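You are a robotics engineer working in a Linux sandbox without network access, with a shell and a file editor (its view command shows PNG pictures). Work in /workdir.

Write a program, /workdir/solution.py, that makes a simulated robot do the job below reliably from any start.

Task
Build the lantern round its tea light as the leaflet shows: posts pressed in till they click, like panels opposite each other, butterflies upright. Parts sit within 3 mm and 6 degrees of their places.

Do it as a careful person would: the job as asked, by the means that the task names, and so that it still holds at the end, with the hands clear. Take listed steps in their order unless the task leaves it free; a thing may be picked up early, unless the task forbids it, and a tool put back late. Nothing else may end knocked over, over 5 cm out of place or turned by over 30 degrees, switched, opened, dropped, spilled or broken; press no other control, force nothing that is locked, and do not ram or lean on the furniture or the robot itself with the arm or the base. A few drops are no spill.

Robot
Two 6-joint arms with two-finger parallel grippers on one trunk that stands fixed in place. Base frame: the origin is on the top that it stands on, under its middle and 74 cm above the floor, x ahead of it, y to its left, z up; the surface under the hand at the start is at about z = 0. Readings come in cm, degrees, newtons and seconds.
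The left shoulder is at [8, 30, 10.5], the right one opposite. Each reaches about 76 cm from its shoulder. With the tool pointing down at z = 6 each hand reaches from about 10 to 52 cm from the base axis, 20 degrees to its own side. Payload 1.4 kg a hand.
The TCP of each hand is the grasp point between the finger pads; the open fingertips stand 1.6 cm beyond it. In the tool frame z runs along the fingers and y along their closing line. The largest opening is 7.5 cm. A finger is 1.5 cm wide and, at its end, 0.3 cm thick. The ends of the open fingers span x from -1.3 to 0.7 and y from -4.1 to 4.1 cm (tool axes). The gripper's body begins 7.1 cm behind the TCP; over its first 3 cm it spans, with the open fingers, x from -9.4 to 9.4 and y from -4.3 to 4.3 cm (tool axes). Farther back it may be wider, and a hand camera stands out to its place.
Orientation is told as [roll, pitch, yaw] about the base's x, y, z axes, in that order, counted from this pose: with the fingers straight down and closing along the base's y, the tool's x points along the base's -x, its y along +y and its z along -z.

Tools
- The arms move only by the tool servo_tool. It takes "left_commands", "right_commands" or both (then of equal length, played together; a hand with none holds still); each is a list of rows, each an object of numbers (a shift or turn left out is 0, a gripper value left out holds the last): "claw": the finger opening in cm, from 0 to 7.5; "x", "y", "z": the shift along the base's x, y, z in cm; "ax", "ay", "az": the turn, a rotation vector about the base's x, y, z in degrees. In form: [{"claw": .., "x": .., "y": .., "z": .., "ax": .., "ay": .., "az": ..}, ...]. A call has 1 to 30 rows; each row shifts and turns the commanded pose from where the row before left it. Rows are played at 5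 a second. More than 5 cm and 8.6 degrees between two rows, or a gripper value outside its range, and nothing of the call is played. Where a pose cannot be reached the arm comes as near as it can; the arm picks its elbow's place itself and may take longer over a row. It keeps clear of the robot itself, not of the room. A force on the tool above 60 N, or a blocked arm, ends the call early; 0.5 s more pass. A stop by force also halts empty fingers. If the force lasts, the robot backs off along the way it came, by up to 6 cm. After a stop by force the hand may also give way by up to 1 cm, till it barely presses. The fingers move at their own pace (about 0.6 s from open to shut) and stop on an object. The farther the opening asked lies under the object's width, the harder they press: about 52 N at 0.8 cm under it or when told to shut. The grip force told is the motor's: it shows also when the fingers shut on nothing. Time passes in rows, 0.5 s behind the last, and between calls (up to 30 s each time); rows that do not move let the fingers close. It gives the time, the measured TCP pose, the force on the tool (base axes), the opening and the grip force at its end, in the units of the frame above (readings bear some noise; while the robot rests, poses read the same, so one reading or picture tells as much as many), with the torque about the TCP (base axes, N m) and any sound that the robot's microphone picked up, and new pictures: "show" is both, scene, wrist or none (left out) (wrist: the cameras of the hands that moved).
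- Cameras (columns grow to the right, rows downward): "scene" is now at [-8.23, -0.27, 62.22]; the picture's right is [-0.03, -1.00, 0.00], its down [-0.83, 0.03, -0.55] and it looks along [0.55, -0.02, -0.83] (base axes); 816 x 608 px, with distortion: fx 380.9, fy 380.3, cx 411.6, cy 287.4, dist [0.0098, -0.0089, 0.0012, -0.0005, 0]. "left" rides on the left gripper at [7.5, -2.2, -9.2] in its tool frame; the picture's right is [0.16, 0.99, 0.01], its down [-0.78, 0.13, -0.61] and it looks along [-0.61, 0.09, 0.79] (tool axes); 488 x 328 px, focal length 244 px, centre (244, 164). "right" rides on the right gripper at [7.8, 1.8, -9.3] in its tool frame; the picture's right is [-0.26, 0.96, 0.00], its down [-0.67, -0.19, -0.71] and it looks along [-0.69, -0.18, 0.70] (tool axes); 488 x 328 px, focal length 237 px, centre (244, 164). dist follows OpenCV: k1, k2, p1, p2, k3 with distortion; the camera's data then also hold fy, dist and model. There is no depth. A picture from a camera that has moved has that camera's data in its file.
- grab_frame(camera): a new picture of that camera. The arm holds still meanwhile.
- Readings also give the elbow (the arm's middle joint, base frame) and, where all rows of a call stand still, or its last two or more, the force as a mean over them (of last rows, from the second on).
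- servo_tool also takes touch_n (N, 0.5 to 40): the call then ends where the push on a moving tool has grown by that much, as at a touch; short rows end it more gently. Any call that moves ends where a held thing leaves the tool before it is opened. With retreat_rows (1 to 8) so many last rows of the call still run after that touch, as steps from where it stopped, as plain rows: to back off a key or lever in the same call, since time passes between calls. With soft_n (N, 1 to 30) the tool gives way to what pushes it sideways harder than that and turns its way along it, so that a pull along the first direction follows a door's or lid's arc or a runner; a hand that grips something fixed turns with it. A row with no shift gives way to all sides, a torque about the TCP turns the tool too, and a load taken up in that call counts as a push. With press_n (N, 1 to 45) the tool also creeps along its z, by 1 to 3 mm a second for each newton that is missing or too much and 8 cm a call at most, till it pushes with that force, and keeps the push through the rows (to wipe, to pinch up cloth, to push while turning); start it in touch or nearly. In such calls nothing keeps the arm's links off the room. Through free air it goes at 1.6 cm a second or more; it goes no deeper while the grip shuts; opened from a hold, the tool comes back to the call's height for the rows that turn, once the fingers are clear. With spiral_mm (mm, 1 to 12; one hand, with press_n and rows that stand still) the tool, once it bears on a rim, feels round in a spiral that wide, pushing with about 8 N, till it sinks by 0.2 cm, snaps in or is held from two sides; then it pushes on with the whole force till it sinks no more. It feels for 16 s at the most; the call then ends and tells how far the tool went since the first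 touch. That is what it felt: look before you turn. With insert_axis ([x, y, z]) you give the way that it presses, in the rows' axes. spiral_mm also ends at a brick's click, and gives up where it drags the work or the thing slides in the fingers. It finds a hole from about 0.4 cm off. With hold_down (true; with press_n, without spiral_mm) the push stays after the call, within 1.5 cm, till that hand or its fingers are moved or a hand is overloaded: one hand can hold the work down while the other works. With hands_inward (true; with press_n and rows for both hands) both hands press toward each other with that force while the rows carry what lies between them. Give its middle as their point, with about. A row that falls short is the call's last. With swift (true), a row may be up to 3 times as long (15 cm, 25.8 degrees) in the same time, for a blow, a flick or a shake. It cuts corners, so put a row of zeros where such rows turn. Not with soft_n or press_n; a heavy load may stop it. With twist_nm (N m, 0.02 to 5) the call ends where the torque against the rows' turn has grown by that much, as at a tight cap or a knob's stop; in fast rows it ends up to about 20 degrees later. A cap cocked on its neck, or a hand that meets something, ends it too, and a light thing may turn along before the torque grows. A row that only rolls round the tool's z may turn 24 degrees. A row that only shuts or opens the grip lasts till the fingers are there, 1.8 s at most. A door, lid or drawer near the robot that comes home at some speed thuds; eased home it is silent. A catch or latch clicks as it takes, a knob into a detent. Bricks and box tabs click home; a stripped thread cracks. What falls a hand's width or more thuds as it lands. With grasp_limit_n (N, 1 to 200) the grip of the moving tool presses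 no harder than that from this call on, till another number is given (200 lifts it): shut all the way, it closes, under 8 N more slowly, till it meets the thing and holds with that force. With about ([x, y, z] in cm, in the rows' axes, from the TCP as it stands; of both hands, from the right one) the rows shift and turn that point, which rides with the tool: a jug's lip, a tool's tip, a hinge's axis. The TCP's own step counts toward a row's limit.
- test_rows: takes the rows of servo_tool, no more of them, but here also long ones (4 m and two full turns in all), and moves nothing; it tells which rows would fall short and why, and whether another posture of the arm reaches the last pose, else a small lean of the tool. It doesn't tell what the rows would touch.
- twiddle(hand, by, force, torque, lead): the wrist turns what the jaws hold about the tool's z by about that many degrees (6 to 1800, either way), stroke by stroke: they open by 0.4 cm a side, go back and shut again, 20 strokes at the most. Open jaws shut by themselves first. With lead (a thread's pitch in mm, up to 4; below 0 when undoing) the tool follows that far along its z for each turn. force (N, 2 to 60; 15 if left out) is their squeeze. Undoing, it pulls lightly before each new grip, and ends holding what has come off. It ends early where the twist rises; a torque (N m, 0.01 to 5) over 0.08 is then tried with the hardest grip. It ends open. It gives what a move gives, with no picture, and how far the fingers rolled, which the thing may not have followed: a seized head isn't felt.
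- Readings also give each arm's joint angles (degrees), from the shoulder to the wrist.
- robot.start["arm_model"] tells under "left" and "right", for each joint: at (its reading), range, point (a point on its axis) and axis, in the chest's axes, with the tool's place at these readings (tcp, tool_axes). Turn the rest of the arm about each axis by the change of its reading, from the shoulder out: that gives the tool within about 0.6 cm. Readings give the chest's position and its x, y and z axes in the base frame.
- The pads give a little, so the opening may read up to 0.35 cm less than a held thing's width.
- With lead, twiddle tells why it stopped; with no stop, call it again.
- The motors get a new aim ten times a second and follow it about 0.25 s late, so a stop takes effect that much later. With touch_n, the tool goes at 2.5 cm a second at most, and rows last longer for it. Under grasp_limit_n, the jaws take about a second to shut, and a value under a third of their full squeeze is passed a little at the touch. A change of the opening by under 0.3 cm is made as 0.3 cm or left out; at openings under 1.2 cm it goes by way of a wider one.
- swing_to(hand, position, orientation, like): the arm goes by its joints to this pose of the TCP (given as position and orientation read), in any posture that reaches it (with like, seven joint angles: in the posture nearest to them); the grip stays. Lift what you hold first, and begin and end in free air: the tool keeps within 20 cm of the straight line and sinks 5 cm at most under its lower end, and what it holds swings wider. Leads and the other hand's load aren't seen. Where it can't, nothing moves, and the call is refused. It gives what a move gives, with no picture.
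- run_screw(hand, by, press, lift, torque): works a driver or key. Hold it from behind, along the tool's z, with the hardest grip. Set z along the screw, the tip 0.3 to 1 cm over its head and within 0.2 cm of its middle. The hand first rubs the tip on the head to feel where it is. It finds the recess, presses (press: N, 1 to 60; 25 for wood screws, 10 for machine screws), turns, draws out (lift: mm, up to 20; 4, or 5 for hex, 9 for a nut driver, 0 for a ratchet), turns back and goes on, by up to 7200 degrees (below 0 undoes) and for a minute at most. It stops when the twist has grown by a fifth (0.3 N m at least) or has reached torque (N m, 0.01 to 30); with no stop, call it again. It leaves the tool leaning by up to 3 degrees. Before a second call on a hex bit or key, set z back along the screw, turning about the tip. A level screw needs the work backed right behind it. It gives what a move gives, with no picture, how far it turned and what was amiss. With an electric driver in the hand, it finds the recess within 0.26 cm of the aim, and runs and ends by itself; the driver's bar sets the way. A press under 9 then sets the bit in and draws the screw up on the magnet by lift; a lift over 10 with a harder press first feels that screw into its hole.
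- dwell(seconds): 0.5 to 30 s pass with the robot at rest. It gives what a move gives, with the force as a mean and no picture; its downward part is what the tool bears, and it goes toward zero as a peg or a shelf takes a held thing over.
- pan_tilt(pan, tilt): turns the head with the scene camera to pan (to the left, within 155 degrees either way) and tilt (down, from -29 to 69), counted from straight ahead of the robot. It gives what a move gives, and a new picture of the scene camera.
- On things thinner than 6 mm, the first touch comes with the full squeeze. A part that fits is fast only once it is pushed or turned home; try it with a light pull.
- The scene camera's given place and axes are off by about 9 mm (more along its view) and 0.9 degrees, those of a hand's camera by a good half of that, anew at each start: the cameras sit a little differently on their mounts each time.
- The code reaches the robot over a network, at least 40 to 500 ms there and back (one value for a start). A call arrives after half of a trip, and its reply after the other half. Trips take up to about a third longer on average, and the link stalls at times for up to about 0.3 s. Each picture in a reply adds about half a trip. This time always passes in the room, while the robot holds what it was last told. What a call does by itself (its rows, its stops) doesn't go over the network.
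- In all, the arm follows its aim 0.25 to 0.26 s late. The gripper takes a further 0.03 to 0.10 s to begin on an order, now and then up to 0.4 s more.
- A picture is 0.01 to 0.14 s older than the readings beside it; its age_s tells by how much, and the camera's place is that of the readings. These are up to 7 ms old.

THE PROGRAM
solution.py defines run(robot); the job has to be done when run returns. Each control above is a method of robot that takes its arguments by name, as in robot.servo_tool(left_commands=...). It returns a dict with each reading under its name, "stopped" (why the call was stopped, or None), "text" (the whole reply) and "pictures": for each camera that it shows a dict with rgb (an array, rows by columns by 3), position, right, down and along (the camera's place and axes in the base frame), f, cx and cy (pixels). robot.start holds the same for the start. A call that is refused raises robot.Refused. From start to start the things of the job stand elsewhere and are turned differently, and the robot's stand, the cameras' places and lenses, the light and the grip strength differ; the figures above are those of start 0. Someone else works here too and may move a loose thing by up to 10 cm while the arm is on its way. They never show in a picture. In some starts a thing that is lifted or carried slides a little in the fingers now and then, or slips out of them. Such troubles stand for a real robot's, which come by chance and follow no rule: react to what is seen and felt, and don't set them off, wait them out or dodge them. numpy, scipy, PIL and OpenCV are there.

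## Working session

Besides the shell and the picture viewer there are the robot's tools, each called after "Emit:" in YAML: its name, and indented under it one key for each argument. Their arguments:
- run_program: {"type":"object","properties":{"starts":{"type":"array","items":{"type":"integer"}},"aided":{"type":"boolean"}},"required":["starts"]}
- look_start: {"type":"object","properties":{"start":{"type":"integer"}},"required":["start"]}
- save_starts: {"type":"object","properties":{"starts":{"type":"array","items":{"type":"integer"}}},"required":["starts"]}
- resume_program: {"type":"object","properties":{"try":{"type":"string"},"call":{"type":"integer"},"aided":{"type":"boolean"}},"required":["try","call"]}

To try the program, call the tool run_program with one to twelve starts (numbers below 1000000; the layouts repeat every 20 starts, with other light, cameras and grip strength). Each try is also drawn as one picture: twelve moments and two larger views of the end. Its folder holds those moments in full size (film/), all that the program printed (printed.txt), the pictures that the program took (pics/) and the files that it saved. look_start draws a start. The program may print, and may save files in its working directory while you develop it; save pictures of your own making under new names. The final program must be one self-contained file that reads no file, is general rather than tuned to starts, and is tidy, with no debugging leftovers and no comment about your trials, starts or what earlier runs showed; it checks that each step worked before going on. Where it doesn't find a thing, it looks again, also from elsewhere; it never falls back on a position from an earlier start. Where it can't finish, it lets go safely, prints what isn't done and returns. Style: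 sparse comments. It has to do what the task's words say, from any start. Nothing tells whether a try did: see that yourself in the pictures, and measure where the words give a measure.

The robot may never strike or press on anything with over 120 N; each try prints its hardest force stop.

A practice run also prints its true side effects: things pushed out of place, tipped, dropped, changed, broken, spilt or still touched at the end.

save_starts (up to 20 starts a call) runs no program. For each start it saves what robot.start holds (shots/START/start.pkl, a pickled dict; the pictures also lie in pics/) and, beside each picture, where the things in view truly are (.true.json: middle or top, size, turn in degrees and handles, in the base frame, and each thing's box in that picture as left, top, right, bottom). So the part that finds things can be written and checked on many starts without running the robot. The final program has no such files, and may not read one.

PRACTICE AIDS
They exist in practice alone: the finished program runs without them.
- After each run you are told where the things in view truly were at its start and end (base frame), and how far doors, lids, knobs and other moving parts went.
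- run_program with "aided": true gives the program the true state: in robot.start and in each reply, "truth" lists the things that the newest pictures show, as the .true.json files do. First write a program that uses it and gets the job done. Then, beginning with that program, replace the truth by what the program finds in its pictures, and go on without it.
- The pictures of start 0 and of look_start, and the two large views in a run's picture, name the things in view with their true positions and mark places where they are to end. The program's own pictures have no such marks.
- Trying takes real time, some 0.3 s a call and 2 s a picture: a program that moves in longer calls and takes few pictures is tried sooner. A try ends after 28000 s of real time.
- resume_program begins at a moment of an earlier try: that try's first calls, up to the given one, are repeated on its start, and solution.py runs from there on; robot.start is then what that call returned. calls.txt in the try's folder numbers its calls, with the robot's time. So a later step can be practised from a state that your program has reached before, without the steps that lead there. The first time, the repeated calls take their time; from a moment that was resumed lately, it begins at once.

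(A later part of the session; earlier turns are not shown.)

Emit:
run_program:
  starts: [5,8,16,2,4,13]
  aided: true

```text
start 5: the program ran to its end; ended at 29 s after 19 calls; force stops 0; side effects: none; picture: runs/016_start5/film.png
truly, at the start (base frame, cm): square lantern base middle [20.5, -12.8, 0.3], turned 77.0 degrees; teal butterfly panel middle [22.1, 12.8, 4.4], turned -99.0 degrees; purple flower panel middle [25.9, 12.2, 4.4], turned -99.0 degrees; teal butterfly panel middle [29.6, 11.6, 4.4], turned -99.0 degrees; purple flower panel middle [33.4, 11.0, 4.4], turned -99.0 degrees; white wax tea light middle [14.5, -29.9, 1.3], turned -19.0 degrees; lantern roof middle [26.3, -34.0, 3.2], turned 91.0 degrees; grooved post middle [21.1, 6.2, 4.4], turned 178.0 degrees; grooved post middle [24.9, 5.6, 4.4], turned -12.0 degrees; grooved post middle [28.7, 5.0, 4.4], turned -161.0 degrees; grooved post middle [32.6, 4.4, 4.4], turned -116.0 degrees; roof board middle [22.1, -29.5, 0.0], turned -97.0 degrees; lantern leaflet middle [51.9, -9.6, 12.6], turned -95.0 degrees; panel rack middle [27.5, 9.7, 0.5], turned -99.0 degrees; pink napkin middle [20.7, -61.1, 1.0], its own corners [[16.5, -63.6, -0.5], [12.2, -56.8, -0.5], [18.7, -49.7, -0.5], [30.3, -71.3, -0.5]], 32% lying open
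truly, at the end (base frame, cm): square lantern base middle [20.5, -12.8, 0.3], turned 77.0 degrees; teal butterfly panel middle [22.1, 12.8, 4.4], turned -99.0 degrees; purple flower panel middle [25.9, 12.2, 4.4], turned -99.0 degrees; teal butterfly panel middle [29.6, 11.6, 4.4], turned -99.0 degrees; purple flower panel middle [33.4, 11.0, 4.4], turned -99.0 degrees; white wax tea light middle [14.5, -29.9, 1.3], turned -19.0 degrees; lantern roof middle [26.3, -34.0, 3.2], turned 91.0 degrees; grooved post middle [21.1, 6.2, 4.4], turned 178.0 degrees; grooved post middle [24.9, 5.6, 4.4], turned -12.0 degrees; grooved post middle [28.7, 5.0, 4.4], turned -161.0 degrees; grooved post middle [32.6, 4.4, 4.4], turned -116.0 degrees; roof board middle [22.1, -29.5, 0.0], turned -97.0 degrees; panel rack middle [27.5, 9.7, 0.5], turned -99.0 degrees; lantern leaflet middle [51.9, -9.6, 12.6], turned -95.0 degrees
^^^^^
  File "solution.py", line 1327, in close_up
    raise Failed("no hand camera can get a view")
<run_path>.Failed: no hand camera can get a view

start 8: the program ran to its end; ended at 36 s after 19 calls; force stops 0; side effects: none; picture: runs/016_start8/film.png
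truly, at the start (base frame, cm): square lantern base middle [17.4, -9.8, 0.8], turned -177.0 degrees; teal butterfly panel middle [17.0, 13.6, 5.1], turned -103.0 degrees; purple flower panel middle [24.9, 11.7, 5.1], turned -103.0 degrees; teal butterfly panel middle [21.0, 12.6, 5.1], turned -103.0 degrees; purple flower panel middle [28.9, 10.7, 5.1], turned -103.0 degrees; white wax tea light middle [15.3, -32.4, 1.7], turned 102.0 degrees; lantern roof middle [31.1, -30.9, 3.4], turned -90.0 degrees; grooved post middle [15.2, 6.8, 5.1], turned 131.0 degrees; grooved post middle [19.2, 5.9, 5.1], turned 25.0 degrees; grooved post middle [23.1, 4.9, 5.1], turned 97.0 degrees; grooved post middle [27.1, 4.0, 5.1], turned -160.0 degrees; roof board middle [22.0, -27.7, 0.4], turned -92.0 degrees; panel rack middle [22.2, 9.9, 0.9], turned -103.0 degrees; lantern leaflet middle [44.4, 0.3, 12.7], turned -90.0 degrees; pink napkin middle [23.3, -61.3, 1.4], its own corners [[19.5, -64.3, -0.1], [14.3, -58.2, -0.1], [19.8, -50.2, -0.1], [34.2, -70.2, -0.1]], 32% lying open
truly, at the end (base frame, cm): square lantern base middle [17.4, -9.8, 0.8], turned -177.0 degrees; teal butterfly panel middle [17.0, 13.6, 5.1], turned -103.0 degrees; purple flower panel middle [24.9, 11.7, 5.1], turned -103.0 degrees; teal butterfly panel middle [21.0, 12.6, 5.1], turned -103.0 degrees; purple flower panel middle [28.9, 10.7, 5.1], turned -103.0 degrees; white wax tea light middle [15.3, -32.4, 1.7], turned 102.0 degrees; lantern roof middle [31.1, -30.9, 3.4], turned -90.0 degrees; grooved post middle [15.2, 6.8, 5.1], turned 131.0 degrees; grooved post middle [19.2, 5.9, 5.1], turned 25.0 degrees; grooved post middle [23.1, 4.9, 5.1], turned 97.0 degrees; grooved post middle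 [27.1, 4.0, 5.1], turned -160.0 degrees; roof board middle [22.0, -27.7, 0.4], turned -92.0 degrees; lantern leaflet middle [44.4, 0.3, 12.7], turned -90.0 degrees; panel rack middle [22.2, 9.9, 0.9], turned -103.0 degrees
^^^^^
  File "solution.py", line 1327, in close_up
    raise Failed("no hand camera can get a view")
<run_path>.Failed: no hand camera can get a view

start 16: the program ran to its end; ended at 411 s after 265 calls; force stops 0; side effects: ln post is still touched; picture: runs/016_start16/film.png
truly, at the start (base frame, cm): square lantern base middle [31.3, -6.5, 0.2], turned 41.0 degrees; teal butterfly panel middle [26.7, 16.9, 4.4], turned -88.0 degrees; purple flower panel middle [30.4, 17.1, 4.4], turned -88.0 degrees; teal butterfly panel middle [34.6, 17.2, 4.4], turned -88.0 degrees; purple flower panel middle [38.4, 17.4, 4.4], turned -88.0 degrees; white wax tea light middle [25.6, -20.9, 1.1], turned 43.0 degrees; lantern roof middle [33.0, -25.8, 3.0], turned 83.0 degrees; grooved post middle [26.7, 10.1, 4.4], turned -86.0 degrees; grooved post middle [30.7, 10.2, 4.4], turned 41.0 degrees; grooved post middle [34.7, 10.4, 4.4], turned 76.0 degrees; grooved post middle [38.7, 10.6, 4.4], turned -72.0 degrees; roof board middle [29.6, -24.2, -0.2], turned -102.0 degrees; lantern leaflet middle [52.5, -14.4, 12.2], turned -97.0 degrees; panel rack middle [32.5, 14.9, 0.4], turned -88.0 degrees; pink napkin middle [29.3, -55.0, 0.8], its own corners [[25.3, -57.8, -0.7], [20.5, -51.4, -0.7], [26.4, -43.8, -0.7], [39.8, -64.4, -0.7]], 32% lying open
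truly, at the end (base frame, cm): square lantern base middle [31.3, -6.5, 0.2], turned 42.0 degrees; teal butterfly panel middle [26.7, 16.9, 4.4], turned -88.0 degrees; purple flower panel middle [30.5, 17.0, 4.4], turned -88.0 degrees; teal butterfly panel middle [34.7, 17.2, 4.4], turned -88.0 degrees; purple flower panel middle [38.4, 17.4, 4.4], turned -88.0 degrees; white wax tea light middle [31.3, -6.5, 1.4], turned -30.0 degrees; lantern roof middle [33.0, -25.8, 3.0], turned 83.0 degrees; grooved post middle [36.4, -6.8, 4.5], turned -139.0 degrees; grooved post middle [32.3, -9.6, 7.5], turned 42.0 degrees; grooved post middle [34.7, 10.4, 4.4], turned 77.0 degrees; grooved post middle [38.7, 10.5, 4.4], turned -72.0 degrees; roof board middle [29.6, -24.2, -0.2], turned -102.0 degrees; lantern leaflet middle [52.5, -14.4, 12.2], turned -97.0 degrees; panel rack middle [32.6, 14.8, 0.4], turned -88.0 degrees
e 1553, in inspect
    raise Failed(f"the {part.name} is not to be seen in the fingers")
<run_path>.Failed: the post is not to be seen in the fingers

start 2: the program ran to its end; ended at 120 s after 68 calls; force stops 0; side effects: ln post is still touched; picture: runs/016_start2/film.png
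truly, at the start (base frame, cm): square lantern base middle [28.0, -1.0, 0.9], turned 39.0 degrees; teal butterfly panel middle [27.4, 18.2, 5.0], turned -91.0 degrees; purple flower panel middle [23.3, 18.3, 5.0], turned -91.0 degrees; teal butterfly panel middle [31.2, 18.1, 5.0], turned -91.0 degrees; purple flower panel middle [35.1, 18.0, 5.0], turned -91.0 degrees; white wax tea light middle [25.4, -19.1, 1.7], turned 39.0 degrees; lantern roof middle [37.3, -16.7, 3.3], turned 100.0 degrees; grooved post middle [23.1, 11.5, 5.0], turned -94.0 degrees; grooved post middle [27.1, 11.4, 5.0], turned -59.0 degrees; grooved post middle [31.0, 11.3, 5.0], turned -107.0 degrees; grooved post middle [35.0, 11.2, 5.0], turned -66.0 degrees; roof board middle [29.5, -22.5, 0.4], turned -87.0 degrees; panel rack middle [29.1, 15.9, 1.0], turned -91.0 degrees; lantern leaflet middle [52.9, 6.1, 12.6], turned -88.0 degrees; pink napkin middle [33.1, -55.3, 1.5], its own corners [[29.3, -58.4, 0.0], [24.0, -52.4, 0.0], [29.2, -44.3, 0.0], [44.2, -63.8, 0.0]], 32% lying open
truly, at the end (base frame, cm): square lantern base middle [28.0, -1.0, 0.9], turned 39.0 degrees; teal butterfly panel middle [27.4, 18.2, 5.0], turned -91.0 degrees; purple flower panel middle [23.3, 18.3, 5.0], turned -91.0 degrees; teal butterfly panel middle [31.2, 18.1, 5.0], turned -91.0 degrees; purple flower panel middle [35.1, 18.0, 5.0], turned -91.0 degrees; white wax tea light middle [28.0, -1.1, 2.1], turned -41.0 degrees; lantern roof middle [37.3, -16.7, 3.3], turned 100.0 degrees; grooved post middle [27.4, -5.5, 8.2], turned -141.0 degrees; grooved post middle [27.1, 11.4, 5.0], turned -59.0 degrees; grooved post middle [31.0, 11.3, 5.0], turned -107.0 degrees; grooved post middle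 [35.0, 11.2, 5.0], turned -66.0 degrees; roof board middle [29.5, -22.5, 0.4], turned -87.0 degrees; panel rack middle [29.1, 15.9, 1.0], turned -91.0 degrees; lantern leaflet middle [52.9, 6.1, 12.6], turned -88.0 degrees
e 1553, in inspect
    raise Failed(f"the {part.name} is not to be seen in the fingers")
<run_path>.Failed: the post is not to be seen in the fingers

start 4: the program ran to its end; ended at 39 s after 23 calls; force stops 0; side effects: none; picture: runs/016_start4/film.png
truly, at the start (base frame, cm): square lantern base middle [25.4, 0.4, 0.1], turned 99.0 degrees; teal butterfly panel middle [28.0, 20.4, 4.3], turned -113.0 degrees; purple flower panel middle [31.7, 18.9, 4.3], turned -113.0 degrees; teal butterfly panel middle [35.4, 17.3, 4.3], turned -113.0 degrees; purple flower panel middle [39.1, 15.8, 4.3], turned -113.0 degrees; white wax tea light middle [21.9, -18.1, 1.0], turned 58.0 degrees; lantern roof middle [33.6, -14.8, 2.6], turned 121.0 degrees; grooved post middle [25.1, 14.1, 4.3], turned 115.0 degrees; grooved post middle [28.9, 12.6, 4.3], turned 72.0 degrees; grooved post middle [32.6, 11.0, 4.3], turned -178.0 degrees; grooved post middle [36.3, 9.5, 4.3], turned -19.0 degrees; panel rack middle [32.5, 16.0, 0.3], turned -113.0 degrees; roof board middle [26.7, -20.3, -0.3], turned -91.0 degrees; lantern leaflet middle [55.0, -4.3, 12.1], turned -104.0 degrees; pink napkin middle [22.0, -53.2, 0.7], its own corners [[17.8, -55.5, -0.8], [13.7, -48.6, -0.8], [20.4, -41.7, -0.8], [31.4, -63.7, -0.8]], 32% lying open
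truly, at the end (base frame, cm): square lantern base middle [25.4, 0.4, 0.1], turned 99.0 degrees; teal butterfly panel middle [28.0, 20.4, 4.3], turned -113.0 degrees; purple flower panel middle [31.7, 18.9, 4.3], turned -113.0 degrees; teal butterfly panel middle [35.4, 17.3, 4.3], turned -113.0 degrees; purple flower panel middle [39.1, 15.8, 4.3], turned -113.0 degrees; white wax tea light middle [26.2, -21.1, 1.0], turned 61.0 degrees; lantern roof middle [33.6, -14.8, 2.6], turned 121.0 degrees; grooved post middle [25.1, 14.1, 4.3], turned 115.0 degrees; grooved post middle [28.9, 12.6, 4.3], turned 72.0 degrees; grooved post middle [32.6, 11.0, 4.3], turned -178.0 degrees; grooved post middle [36.3, 9.5, 4.3], turned -19.0 degrees; roof board middle [26.7, -20.3, -0.3], turned -91.0 degrees; panel rack middle [32.5, 16.0, 0.3], turned -113.0 degrees; pink napkin middle [22.0, -53.2, 0.7], its own corners [[17.8, -55.5, -0.8], [13.7, -48.6, -0.8], [20.4, -41.7, -0.8], [31.4, -63.7, -0.8]], 32% lying open; lantern leaflet middle [55.0, -4.3, 12.1], turned -104.0 degrees
ion.py", line 1487, in take
    raise Failed(f"the {part.name} is no longer where it was")
<run_path>.Failed: the tea light is no longer where it was

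start 13: the program ran to its end; ended at 179 s after 102 calls; force stops 0; side effects: ln post is still touched; picture: runs/016_start13/film.png
truly, at the start (base frame, cm): square lantern base middle [27.4, -2.8, 0.6], turned -76.0 degrees; teal butterfly panel middle [21.0, 21.3, 4.7], turned -67.0 degrees; purple flower panel middle [24.6, 22.9, 4.7], turned -67.0 degrees; teal butterfly panel middle [28.3, 24.4, 4.7], turned -67.0 degrees; purple flower panel middle [31.7, 25.8, 4.7], turned -67.0 degrees; white wax tea light middle [33.3, -20.4, 1.5], turned -48.0 degrees; lantern roof middle [43.1, -14.7, 3.4], turned 4.0 degrees; grooved post middle [23.6, 15.1, 4.7], turned -42.0 degrees; grooved post middle [27.2, 16.6, 4.7], turned 46.0 degrees; grooved post middle [30.8, 18.1, 4.7], turned -136.0 degrees; grooved post middle [34.5, 19.6, 4.7], turned 55.0 degrees; roof board middle [36.9, -16.8, 0.2], turned -78.0 degrees; panel rack middle [27.3, 21.5, 0.7], turned -67.0 degrees; pink napkin middle [44.9, -47.8, 1.2], its own corners [[41.8, -51.6, -0.3], [35.4, -46.7, -0.3], [39.0, -37.8, -0.3], [57.4, -54.1, -0.3]], 32% lying open; lantern leaflet middle [58.9, 0.4, 12.3], turned -77.0 degrees
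truly, at the end (base frame, cm): square lantern base middle [27.4, -2.8, 0.6], turned -76.0 degrees; teal butterfly panel middle [21.2, 20.9, 4.7], turned -66.0 degrees; purple flower panel middle [24.8, 22.5, 4.7], turned -66.0 degrees; teal butterfly panel middle [28.4, 24.1, 4.7], turned -66.0 degrees; purple flower panel middle [31.7, 25.7, 4.7], turned -66.0 degrees; white wax tea light middle [27.4, -2.9, 1.8], turned -76.0 degrees; lantern roof middle [43.1, -14.7, 3.4], turned 4.0 degrees; grooved post middle [26.9, -6.1, 7.7], turned 14.0 degrees; grooved post middle [31.0, 18.0, 4.7], turned -135.0 degrees; grooved post middle [34.7, 19.6, 4.7], turned 57.0 degrees; roof board middle [36.9, -16.8, 0.2], turned -78.0 degrees; panel rack middle [27.5, 21.3, 0.7], turned -66.0 degrees; lantern leaflet middle [58.9, 0.4, 12.3], turned -77.0 degrees
e 1553, in inspect
    raise Failed(f"the {part.name} is not to be seen in the fingers")
<run_path>.Failed: the post is not to be seen in the fingers
```

```bash
cd /workdir && ls && wc -l src/*.py && cat build.sh && cat ed.py
```

```text
a1.py
a2.py
a3.py
a4.py
a5.py
a6.py
a7.py
build.sh
ed.py
lib.py
mont.py
out.txt
pics
plot.py
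runs
shots
solution.py
src
src_v1
start0
survey.py
t1.py
t10.py
t11.py
t12.py
t13.py
t14.py
t15.py
t16.py
t17.py
t18.py
t19.py
t2.py
t20.py
t21.py
t22.py
t23.py
t24.py
t25.py
t26.py
t3.py
t4.py
t5.py
t6.py
t7.py
t8.py
t9.py
v
v1.py
v2.py
   257 src/arm.py
   163 src/calib.py
    27 src/dev.py
    49 src/ex1.py
    55 src/ex2.py
    57 src/ex3.py
    12 src/ex4.py
   125 src/exA.py
   129 src/fit.py
   526 src/job.py
   123 src/kin.py
    23 src/kin0.py
     4 src/m1.py
    63 src/m2.py
   128 src/m3.py
   362 src/things.py
   196 src/view.py
  2299 total
#!/bin/bash
cd /workdir
cat src/{kin,view,calib,fit,things,arm,job}.py > /tmp/all.py
if [ "$1" = final ]; then grep -vE '^\s*trace(_[a-z]+)?\(' /tmp/all.py > solution.py; else cat /tmp/all.py src/dev.py ${1:+src/$1.py} > solution.py; fi
python3 -c "import solution" && wc -l solution.py
def sub(path,*pairs):
    path='/workdir/src/'+path+'.py';s=open(path).read()
    for a,b in pairs:
        assert s.count(a)==1,(path,a,s.count(a))
        s=s.replace(a,b)
    open(path,'w').write(s)
```

```bash
cd /workdir && cat src/job.py
```

```text
# ---------------------------------------------------------------- knowing the bench

MIDDLE = np.array([28.0, 0, 0])
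TABLE = (shift([25, 0, -5]), np.array([100, 100, 5]))
MAST = [(np.eye(4), [5.7, 5.7, 4]), (np.eye(4), [4, 4, 11]), (shift([-8, 0, 30]), [10, 4, 36])]


class Bench:
    """Where the things are, and the ways to look at them."""

    def __init__(self, robot):
        self.robot, self.busy, self.held, self.hold = robot, None, None, np.eye(4)
        self.things = []
        view = View(robot.grab_frame(camera="scene")["pictures"]["scene"])
        for pan, tilt in ((0, 56), (12, 62), (-12, 50), (0, 66)):
            grid = Grid(view)
            self.mat = upright([0, 0, 0], grid.heading())
            found = grid.locate(inv(self.mat) @ view.T)
            if found:
                break
            view = View(robot.pan_tilt(pan=pan, tilt=tilt)["pictures"]["scene"])
        else:
            raise Failed("the cutting mat is not to be seen")
        self.head = self.mat @ found[0]
        self.arms = [Arm(robot, hand, self.mat) for hand in SIDE]

    def overview(self):
        view = View(self.robot.grab_frame(camera="scene")["pictures"]["scene"])
        view.T = self.head
        trace_view(None, view)
        return view

    def boxes(self, but=None, margin=0.0):
        things = [thing for whole in self.things if whole is not but for thing in (whole, *whole.parts)]
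        return [box for thing in things if thing is not but for box in thing.boxes(margin)]

    def obstacles(self, arm, but=None):
        return [*self.boxes(but), *self.other(arm).boxes(), TABLE, *((arm.model.stand @ T, half) for T, half in MAST)]

    def other(self, arm):
        return self.arms[arm is self.arms[0]]

    def park(self, arm):
        T = arm.model.stand @ tool_pose([26, 44 * arm.side, 17], 30 * arm.side, 12)
        if norm(gap(T, arm.tool)[:3]) > 3:
            arm.travel(T, self.obstacles(arm))

    def engage(self, arm):
        """Clears the other arm out of the way, and calibrates this one on first use."""
        if arm is not self.busy:
            self.park(self.other(arm))
            self.busy = arm
        for turn in (0, 55, -55, 20, -25, 40, -40, 0):
            if arm.model.fixes >= 4:
                return
            arm.travel(self.vantage(arm, apply(self.lantern.T, Z * BASE_TOP), 27, turn, 15, 5), self.obstacles(arm))
            if not arm.look(self.landmark).located:
                self.find_lantern()
        raise Failed(f"the {arm.hand} camera does not find the base")

    def landmark(self, view):
        """By how many grid cells a view has to be shifted to agree with the base's known place."""
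        start = self.lantern.scan([view], 7, [0])[0][1]
        fit = self.lantern.fit([view], start)
        off = (self.lantern.T[:3, 3] - fit.T[:3, 3]) @ self.mat[:3, :3]
        trace("landmark", off, fit.share, fit.count)
        if fit.share < 0.6 or norm(wrap(off, PITCH)) > 0.4:
            return None
        self.close_ups.append(view)
        return self.mat[:3, :3] @ (off - wrap(off, PITCH))

    def nearest(self, point):
        return self.arms[int(point[1] < 0)]

    def vantage(self, arm, point, distance, turn=0, lean=5, room=2.5):
        """A pose from which the hand's camera looks down on the point, or None."""
        out = point - [6, 30 * arm.side, 0]
        mount, boxes = arm.model.mount, self.obstacles(arm)
        ray = mount[:3, :3] @ arm.lens.bearings([arm.lens.w / 2, arm.lens.h / 3.8])
        ways = [(abs(a) / 25 + abs(b) / 10 + abs(c) / 3, a, b, c) for a in (0, 25, -25, 50, -50, 80, -80)
                for b in (0, 10, -10, 20, -20, 30, -30) for c in (0, 3, -3, 7, 12)]
        for _, a, b, c in sorted(ways):
            T = tool_pose(point, np.degrees(np.arctan2(out[1], out[0])) + turn + a, lean + b)
            T = T @ shift(-mount[:3, 3] - ray * (distance + c))
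            q = arm.model.joints(T)
            if joint_room(q) > 3 and abs(q[0]) < 115 and arm.room(q, boxes) > room:
                return T
        return None

    def close_up(self, point, distance, turn=0, arm=None):
        first = arm or self.nearest(point)
        for arm in (first, self.other(first)):
            if self.vantage(arm, point, distance, turn) is not None:
                self.engage(arm)
                arm.travel(self.vantage(arm, point, distance, turn), self.obstacles(arm))
                return arm.look()
        raise Failed("no hand camera can get a view")

    def outlooks(self):
        """Views of the whole bench, from ever more places."""
        yield self.overview()
        for arm in self.arms:
            self.park(arm)
        yield self.overview()
        if not self.held and any(arm.model.fixes >= 4 for arm in self.arms):
            for spot in ([20, -22, 0], [35, -24, 0], [28, -4, 0], [22, 18, 0], [36, 14, 0]):
                yield self.close_up(np.array(spot, float), 32)

    def candidates(self, thing, view, z, least):
        found = thing.scan([view], 38, count=12, T=shift(MIDDLE + Z * z))
        found = [(score, T) for score, T in found if clearance(T[None, :3, 3] * [1, 1, 0.4], self.boxes(thing))[0] > 1.5
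                 and all(apply(inv(other.T), T[:3, 3])[0] < 0 for other in self.things if isinstance(other, Leaflet))]
        trace("candidates", thing.name, [(round(float(s), 2), *T[:2, 3].round().tolist()) for s, T in found[:4]])
        return [T for score, T in found[:4] if score > least]

    def find_lantern(self):
        for view in self.outlooks():
            for T in self.candidates(self.lantern, view, 0, 0.3):
                fit = self.lantern.fit([view], T, scaling=1e-5 if self.close_ups else 0.04)
                trace("lantern", fit.share, fit.count, fit.k)
                if fit.share > 0.72:
                    turn = wrap(heading(fit.T) - heading(self.lantern.T), 90)
                    self.lantern.move(upright(fit.T[:3, 3], heading(self.lantern.T) + turn))
                    self.lantern.k = fit.k
                    return
        raise Failed("the base is not to be found")

    def find_rack(self):
        for view in self.outlooks():
            for T in self.candidates(self.rack, view, 0, 0.42):
                self.rack.move(T)
                return view
        raise Failed("the rack is not to be found")

    def find_loose(self, part):
        """Finds the tea light or the roof, and makes sure of it from close by."""
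        for view in self.outlooks():
            for T in self.candidates(part, view, (part.height + 1) * part.k, part.likely)[:2]:
                part.T = T
                if part not in self.things:
                    self.things.append(part)
                for turn in (0, 45):
                    if part.spot(self.close_up(T[:3, 3] - Z * part.height / 2, 23, turn), 3, self.boxes(part, 0.05)):
                        return
                self.things.remove(part)
        raise Failed(f"the {part.name} is not to be found")

    def survey(self):
        self.lantern, self.close_ups = Lantern(np.eye(4)), []
        leaflet = Leaflet(shift(MIDDLE + X * 17))
        score, leaflet.T = leaflet.scan([self.overview()], 24)[0]
        self.things = [leaflet] * bool(score > 0.42)
        self.find_lantern()
        self.things.append(self.lantern)
        k = self.lantern.k
        self.rack, self.tea_light, self.roof = Rack(np.eye(4), k), TeaLight(np.eye(4), k), Roof(np.eye(4), k)
        self.rack.stock(self.find_rack())
        self.things.append(self.rack)
        for self.roof.T in self.candidates(self.roof, self.overview(), (self.roof.height + 1) * k, Roof.likely)[:1]:
            self.things.append(self.roof)
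        self.engage(self.arms[1])
        k = self.lantern.fit(self.close_ups[-3:], scaling=0.02).k
        trace("scale", self.lantern.k, k, [part.name for part in self.rack.parts])
        for thing in (self.lantern, self.rack, self.tea_light, self.roof, *self.rack.parts):
            thing.T[2, 3] *= k / thing.k
            thing.k = k

    def track(self, view, hiding=(), least=0.0):
        """Follows the lantern's small shifts, if over the least; tells whether the view shows it about there."""
        lantern = self.lantern
        start = upright(lantern.T[:3, 3] * [1, 1, 0], heading(lantern.T))
        spread = (0.3, 0.3, 0.002 if view.located else 0.1, 0.01, 0.01, 1.5)
        fit = lantern.fit([view], start, [*self.boxes(lantern, 0.1), *hiding], spread, (5, 3, 2, 1.5, 1.5))
        if fit.share < 0.6:
            start = lantern.scan([view], 2, range(-8, 9, 2), T=start)[0][1]
            other = lantern.fit([view], start, [*self.boxes(lantern, 0.1), *hiding], spread)
            fit = max(fit, other, key=lambda f: f.share)
        off = gap(fit.T, lantern.T)
        trace("track", view.located, fit.share, fit.count, off[[0, 1, 2, 5]])
        if fit.share < 0.5 or fit.count < 20:
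            return False
        if norm(off * [1, 1, 0, 0, 0, 0.1]) >= least:
            lantern.move(fit.T)
        return True

    def visit_lantern(self, arm):
        """Looks at the lantern from well above, and seeks it if it has been moved."""
        for turn in (0, 35, -35):
            view = self.close_up(apply(self.lantern.T, Z * 3), 27, turn, arm)
            if self.track(view, self.in_the_way(view.tool)):
                return view
            self.find_lantern()
        raise Failed("the lantern is not to be seen")

    def in_the_way(self, tool, margin=0.15):
        return self.held.boxes(margin, tool @ self.hold) if self.held else []


# ---------------------------------------------------------------- building


class Builder(Bench):
    def strain(self, arm, T, heights, boxes, opening):
        """How awkward a pose is for the arm when raised by these heights."""
        joints = [arm.model.joints(shift(Z * z) @ T) for z in heights]
        free = min(map(joint_room, joints))
        room = min(arm.room(q, boxes, opening, False) for q in joints) if free > 2.5 else 0
        stretch = norm(T[:2, 3] - [6, 30 * arm.side]) / 40
        return np.inf if room < 0.15 else 0.06 * max(0, 9 - free) ** 2 + 10 * max(0, 0.9 - room) ** 2 + stretch ** 2

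    def facing(self, arm, part, grip, seat):
        """The cost, the best of the seat's like turns, and how far above it the fingers have to open."""
        boxes, rise = self.obstacles(arm, part), max(2.5 - grip[2, 3], part.rise + 1.5)
        seats = [seat @ upright([0, 0, 0], yaw) for yaw in part.likeness]
        return min(((self.strain(arm, self.lantern.T @ seat @ grip, (early, rise), boxes, part.opening)
                     + early + (early > 0),
                     seat, early) for seat in seats for early in part.glides), key=lambda c: c[0])

    def plan(self, part, seat):
        """The cost, arm, turn of the part's frame, grip and seat that leave the most room."""
        best = (np.inf,)
        for arm in self.arms:
            boxes = self.obstacles(arm, part)
            turns = [upright([0, 0, 0], yaw) for yaw in part.likeness]
            for effort, grip in sorted(part.grips(), key=lambda g: g[0]):
                effort += 0.7 * (arm is not self.busy)
                corners = apply(inv(grip), part.outline())
                if effort > best[0] or corners[:, 2].min() < -6.2 or not arm.frames(apply(inv(grip), part.cue), 22):
                    continue
                take, turn = min(((self.strain(arm, part.T @ turn @ grip, (0, 2.5 - grip[2, 3]), boxes, part.opening), turn)
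                                  for turn in turns), key=lambda c: c[0])
                if effort + take < best[0]:
                    put, turned, _ = self.facing(arm, part, grip, seat)
                    best = min(best, (effort + take + put, arm, turn, grip, turned), key=lambda c: c[0])
        return best

    def choose(self, parts, seat):
        for _ in range(2):
            plan, part = min(((self.plan(part, seat), part) for part in parts), key=lambda p: p[0][0])
            if len(plan) == 1:
                raise Failed(f"no arm can bring the {part.name} to its place")
            _, arm, turn, grip, seat = plan
            ready = arm.model.fixes >= 4
            self.engage(arm)
            if ready:
                break
        trace("PLAN", part.name, plan[0], arm.hand, grip[:3, 3], np.degrees(np.arcsin(grip[0, 2])))
        part.T = part.T @ turn
        return arm, part, grip

    def take(self, arm, part, grip):
        """Picks the part up, once the hand's camera has seen it there."""
        arm.claw, above = part.opening, shift(Z * (2.5 - grip[2, 3]))
        for _ in range(3):
            arm.travel(above @ part.T @ grip, self.obstacles(arm))
            if not part.confirm(arm.look(), self.boxes(part, 0.05)):
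                raise Failed(f"the {part.name} is no longer where it was")
            miss = gap(above @ part.T @ grip, arm.tool)
            if norm(miss[:2]) < 0.8 and norm(miss[3:]) < 5:
                break
        arm.trim(above @ part.T @ grip, Z, (0.15, 0.15, 0.6, 1, 1, 1))
        arm.line(part.T @ grip)
        arm.look()
        arm.trim(part.T @ grip, Z, (0.06, 0.06, 0.12, 0.6, 0.6, 0.8))
        trace("at", gap(part.T @ grip, arm.tool))
        if norm(gap(part.T @ grip, arm.tool)[:3]) < 0.5:
            arm.grip(0, part.squeeze)
        if abs(arm.opening - part.width * part.k) > 0.35:
            self.let_go(arm, part)
            raise Failed(f"the fingers did not close on the {part.name}")
        self.held, self.hold, self.origin, arm.heard = part, inv(arm.tool) @ part.T, part.T, ""
        upward = unit(self.hold[:3, 2] * [1, 0, 1])
        self.hold = pose(np.array([np.cross(Y, upward), Y, upward]).T, self.hold[:3, 3] * [1, 0, 1])
        self.pad = apply(inv(self.hold), PAD)
        for group in (self.things, self.rack.parts, self.lantern.parts):
            if part in group:
                group.remove(part)
        arm.load = apply(self.hold, part.outline())
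        if not arm.line(shift(Z * part.lift) @ arm.tool):
            raise Failed(f"the {part.name} did not come up")

    def let_go(self, arm, part):
        arm.relax()
        arm.grip(part.opening)
        self.held, arm.load = None, np.zeros((0, 3))
        arm.line(shift(Z * max(1.5, part.T[2, 3] + 2.5 - arm.tool[2, 3])) @ arm.tool)

    def hang(self, arm, T):
        self.held.T, self.hold = T, inv(arm.tool) @ T
        arm.load = apply(self.hold, self.held.outline())

    def gauge(self, arm, part, view):
        """Measures how the part sits between the fingers; tells whether it could."""
        part.T = view.tool @ self.hold @ shift((apply(inv(self.hold), PAD) - self.pad) * X)
        fit = part.held().in_hand(view, self.boxes(margin=0.05))
        trace("gauge", fit.share, fit.count, gap(inv(view.tool @ self.hold) @ fit.T, np.eye(4)))
        if fit.share < 0.6 or fit.count < 10:
            return False
        self.hang(arm, fit.T)
        return True

    def backdrops(self, arm, part, seat):
        """Poses from which the held part shows well: for a post, against the bare base."""
        T = self.lantern.T @ shift(Z * part.rise * part.k) @ seat @ inv(self.hold)
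        if not isinstance(part, Post):
            return [shift([x, 0, 1.5]) @ T for x in (0, -1, -2)]
        tip, boxes, poses = apply(T @ self.hold @ part.foot, [-0.5, 0, 0.5]), self.obstacles(arm), []
        ray = tip - (T @ arm.model.mount)[:3, 3]
        others = [box for other in self.lantern.parts for box in other.boxes()]
        for spot in apply(self.lantern.T, quartered([[3.6, y, BASE_TOP] for y in (-1.7, 0, 1.7)]) * part.k):
            move = spot + ray * 2.8 / ray[2] - tip
            q = arm.model.joints(shift(move) @ T)
            if joint_room(q) > 2 and arm.room(q, boxes) > 0.9:
                sight = clearance(np.linspace(spot, spot - ray, 40), others).min()
                poses.append((norm(move) / 5 + 4 * max(0, 1.2 - sight), shift(move) @ T))
        return [T for _, T in sorted(poses, key=lambda p: p[0])[:3]]

    def inspect(self, arm, part, seat):
        for T in self.backdrops(arm, part, seat):
            arm.travel(T, self.obstacles(arm))
            if self.watch(arm, part, True):
                return
        raise Failed(f"the {part.name} is not to be seen in the fingers")

    def watch(self, arm, part, backed=False):
        """Looks where the lantern is; tells whether it is known how the part sits in the fingers."""
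        view = arm.look()
        if not (self.track(view, self.in_the_way(view.tool))
                or self.track(self.overview(), self.in_the_way(view.tool, 0.3) + arm.boxes(), 0.17)):
            raise Failed("the lantern is no longer where it was")
        return self.steady(arm, part, view, backed)

    def steady(self, arm, part, view, backed=False):
        if backed or not isinstance(part, Post):
            return self.gauge(arm, part, view)
        T = HeldPost(view.tool @ self.hold, part.k).crown(view)
        slide = norm(gap(T, view.tool @ self.hold))
        trace("crown", slide)
        if slide > 0.15:
            self.hang(arm, T)
        return slide <= 0.15

    def hover(self, arm, part, target):
        """Brings the part's foot to the target, given in the lantern's frame; false if the part's hold is in doubt."""
        def goal(height=0.0):
            return shift(Z * height) @ self.lantern.T @ target @ inv(self.hold @ part.foot)

        if norm(gap(goal(), arm.tool)[:2]) > 1:
            arm.travel(goal(1.0), self.obstacles(arm))
            if not self.watch(arm, part):
                return False
        for _ in range(5):
            foot = self.hold @ part.foot
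            miss = gap(goal() @ foot, arm.tool @ foot)
            if (np.abs(miss) < 1.5 * np.array(part.leeway)).all():
                break
            if norm(miss[:3]) > 0.5 or norm(miss[3:]) > 2 or miss[2] > 0.2:
                arm.line(goal(0.25))
            arm.trim(goal(), foot[:3, 3], part.leeway)
            if not self.watch(arm, part):
                return False
        return norm(gap(goal() @ foot, arm.tool @ foot)[:2]) < 0.2

    def enter(self, arm, part, seat):
        """Dips the part into the mouth of its seat, feeling round where it does not go in at once."""
        mouth = shift(Z * part.rise * part.k) @ seat @ part.foot
        bias, misses, sure = np.zeros(3), 0, False

        def depth():
            return (self.lantern.T @ mouth - arm.tool @ self.hold @ part.foot)[2, 3]

        for _ in range(14):
            if not sure:
                self.inspect(arm, part, seat)
            rate = arm.rates((self.hold @ part.foot)[:3, 3])[:3, 1]
            feel = rot(Z * 137.5 * misses)[0] * 0.05 * np.sqrt(max(0, misses - 1))
            sure = self.hover(arm, part, shift((0.25 * rate / rate[2] + bias + feel) @ self.lantern.T[:3, :3]) @ mouth)
            trace("HOVER", sure, 10 * gap(inv(self.lantern.T @ mouth) @ arm.tool @ self.hold @ part.foot, np.eye(4)))
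            if sure:
                for extra in (1.3, 1.8):
                    if depth() < part.bite + 0.05:
                        angle = (part.dip - depth()) / -rate[2] + extra
                        arm.nod([*np.linspace(1.2, angle, 4), angle, angle])
                sure = self.watch(arm, part)
                trace("DIP", part.name, misses, 10 * gap(inv(self.lantern.T @ mouth) @ arm.tool @ self.hold @ part.foot, np.eye(4)), arm.force)
                if depth() > part.bite and (isinstance(part, Post) or self.lower(arm, part, seat)):
                    return
                if isinstance(part, Post) and abs(depth()) < 0.4:
                    # Touch tells what the picture cannot: how far along the line of sight the peg is.
                    ray = (arm.tool @ (self.hold @ part.foot - arm.model.mount))[:3, 3]
                    bias = -depth() * ray / ray[2]
                misses += 1
                sure = sure and misses % 3 > 0
            arm.relax()
            arm.line(shift(Z * max(0.3, depth() + 0.6)) @ arm.tool)
        raise Failed(f"the {part.name} does not go in")

    def lower(self, arm, part, seat):
        """Slides the part down in stages, as far as the hand has room; tells whether it went freely."""
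        def left():
            return (arm.tool @ self.hold - self.lantern.T @ seat)[2, 3]

        T, boxes = self.lantern.T @ seat @ inv(self.hold), self.obstacles(arm)
        early = next((z for z in part.glides if arm.room(arm.reach(shift(Z * z) @ T), boxes, part.opening, False) > 0.2),
                     part.glides[-1])
        for height in np.linspace(left(), early or -0.35, int(abs(left() - early) / 1.6) + 2)[1:]:
            arm.line(shift(Z * height) @ T)
            trace("lower", height, left(), arm.force)
            if left() > max(height, -0.2) + 0.6:
                return False
        return True

    def click(self, arm, point, travel):
        """Pushes ever harder till the post is heard to snap in, or the fingers slip."""
        q, level = arm.reach(shift(-Z * travel) @ arm.tool), apply(arm.tool, point)[2] - travel
        for force in range(6, 55, 6):
            if "snap" in arm.heard or "click" in arm.heard or apply(arm.tool, point)[2] < level - 0.4 - 0.02 * force:
                break
            arm.bear(q, point, force)
        arm.relax()
        return "snap" in arm.heard or "click" in arm.heard

    def push_down(self, arm, part, seat):
        """Presses a standing post home with the shut fingertips."""
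        top, tip, boxes = part.T[:3, 3], np.array([0.45, 0, 1.6]), self.obstacles(arm, part)
        poses = [pinch([0, 0, 0], lean, tip) for lean in (4, 10, 18, 26, 34)]
        out = top - [6, 30 * arm.side, 0]
        for T in (upright(top + Z * 0.3, np.degrees(np.arctan2(out[1], out[0]))) @ T for T in poses):
            if joint_room(arm.model.joints(shift(Z * 1.5) @ T)) > 4 and arm.room(arm.model.joints(T), boxes, 0) > 0.5:
                arm.grip(0)
                arm.travel(shift(Z * 1.2) @ T, self.obstacles(arm))
                for _ in range(2):
                    arm.look()
                    arm.trim(T, tip, (0.05, 0.05, 0.12, 2, 2, 3))
                arm.nod([1.2, 1.8, 2.3, 2.3])
                clicked = self.click(arm, tip, apply(arm.tool, tip)[2] - seat[2, 3])
                arm.line(shift(Z * 1.5) @ T)
                return clicked
        return False

    def seated(self, arm, part, seat):
        """Measures the part against its place, from up to three sides."""
        for turn in (None, 0, 50, -50):
            place = self.lantern.T @ seat
            view = arm.look() if turn is None else self.close_up(place[:3, 3] - Z * 2, 24, turn, arm)
            self.track(view)
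            place = self.lantern.T @ seat
            model = part.held() if isinstance(part, TeaLight) else part
            fit = model.fit([view], place, self.boxes(part, 0.05), part.play)
            off = gap(inv(place) @ fit.T, np.eye(4))
            trace("SEATED", part.name, turn, fit.share, fit.count, off)
            if fit.share > 0.6 and fit.count >= 15 and norm(off[:3]) < 0.28 and norm(off[3:]) < 4:
                return True
        return False

    def source(self, parts):
        """Those of the parts that a close look finds, as they stand now."""
        if parts[0] in (self.tea_light, self.roof):
            self.find_loose(parts[0])
            return parts
        for turn in (0, 40, -40):
            if turn:
                self.find_rack()
            middle = np.mean([part.T[:3, 3] for part in parts], 0)
            view = self.close_up(middle, 21, turn, None if turn else self.busy)
            found = [part for part in parts if part.spot(view, 1.3, self.boxes(part, 0.05))]
            if found:
                return found
        raise Failed(f"no {parts[0].name} is to be found")

    def build_in(self, parts, seat):
        """Builds one of the parts in."""
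        if not self.held:
            arm, part, grip = self.choose(self.source(parts), seat)
            if part is self.roof:
                self.visit_lantern(arm)
            self.take(arm, part, grip)
        arm, part = self.busy, self.held
        if part is not self.roof:
            self.steady(arm, part, self.visit_lantern(arm))
        elif not self.track(self.overview(), self.in_the_way(arm.tool) + arm.boxes(), 0.17):
            self.find_lantern()
        seat = self.facing(arm, part, inv(self.hold), seat)[1]
        self.enter(arm, part, seat)
        clicked = not isinstance(part, Post) or self.click(
            arm, (self.hold @ part.foot)[:3, 3], (arm.tool @ self.hold)[2, 3] - seat[2, 3])
        part.T = self.lantern.T @ seat
        self.lantern.parts.append(part)
        self.let_go(arm, part)
        if not clicked and not self.push_down(arm, part, seat):
            raise Failed("the post did not click")
        if not self.seated(arm, part, seat):
            raise Failed(f"the {part.name} is not in its place")

    def panel_steps(self):
        """Gives each panel its side, like ones opposite, as suits the arms best."""
        panels = sorted(self.rack.parts, key=lambda part: part.colour != "teal")
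        sides = [upright([0, 0, 0], yaw) @ shift(np.array([0, SOCKET, BASE_TOP + Panel.height]) * self.lantern.k)
                 for yaw in (0, 90, 180, 270)]
        costs = np.array([[min(99, self.plan(panel, side)[0]) for side in sides] for panel in panels])
        orders = [np.array([a, a + 2, a + b, a + b + 2]) % 4 for a in range(4) for b in (1, 3)]
        order = min(orders, key=lambda order: np.sum(costs[range(4), order] ** 2))
        return [([panel], sides[k]) for panel, k in zip(panels, order)]

    def steps(self):
        k = self.lantern.k
        yield [self.tea_light], shift(Z * (BASE_TOP + TeaLight.height) * k)
        sockets = [shift((corner * SOCKET + Z * POST_TOP) * k) for corner in CORNERS]
        for socket in sorted(sockets, key=lambda T: -norm((self.lantern.T @ T)[:2, 3] - [0, 20])):
            yield [part for part in self.rack.parts if isinstance(part, Post)], socket
        yield from self.panel_steps()
        yield [self.roof], shift(Z * (POST_TOP - Roof.rise + Roof.height) * k)

    def build(self, done):
        self.survey()
        for parts, seat in self.steps():
            self.build_in(parts, seat)
            done.append(parts[0].name)
            trace("DONE", parts[0].name, self.busy.reply["t"])
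        for arm in self.arms:
            self.park(arm)


def run(robot):
    done = []
    Builder(robot).build(done)
```

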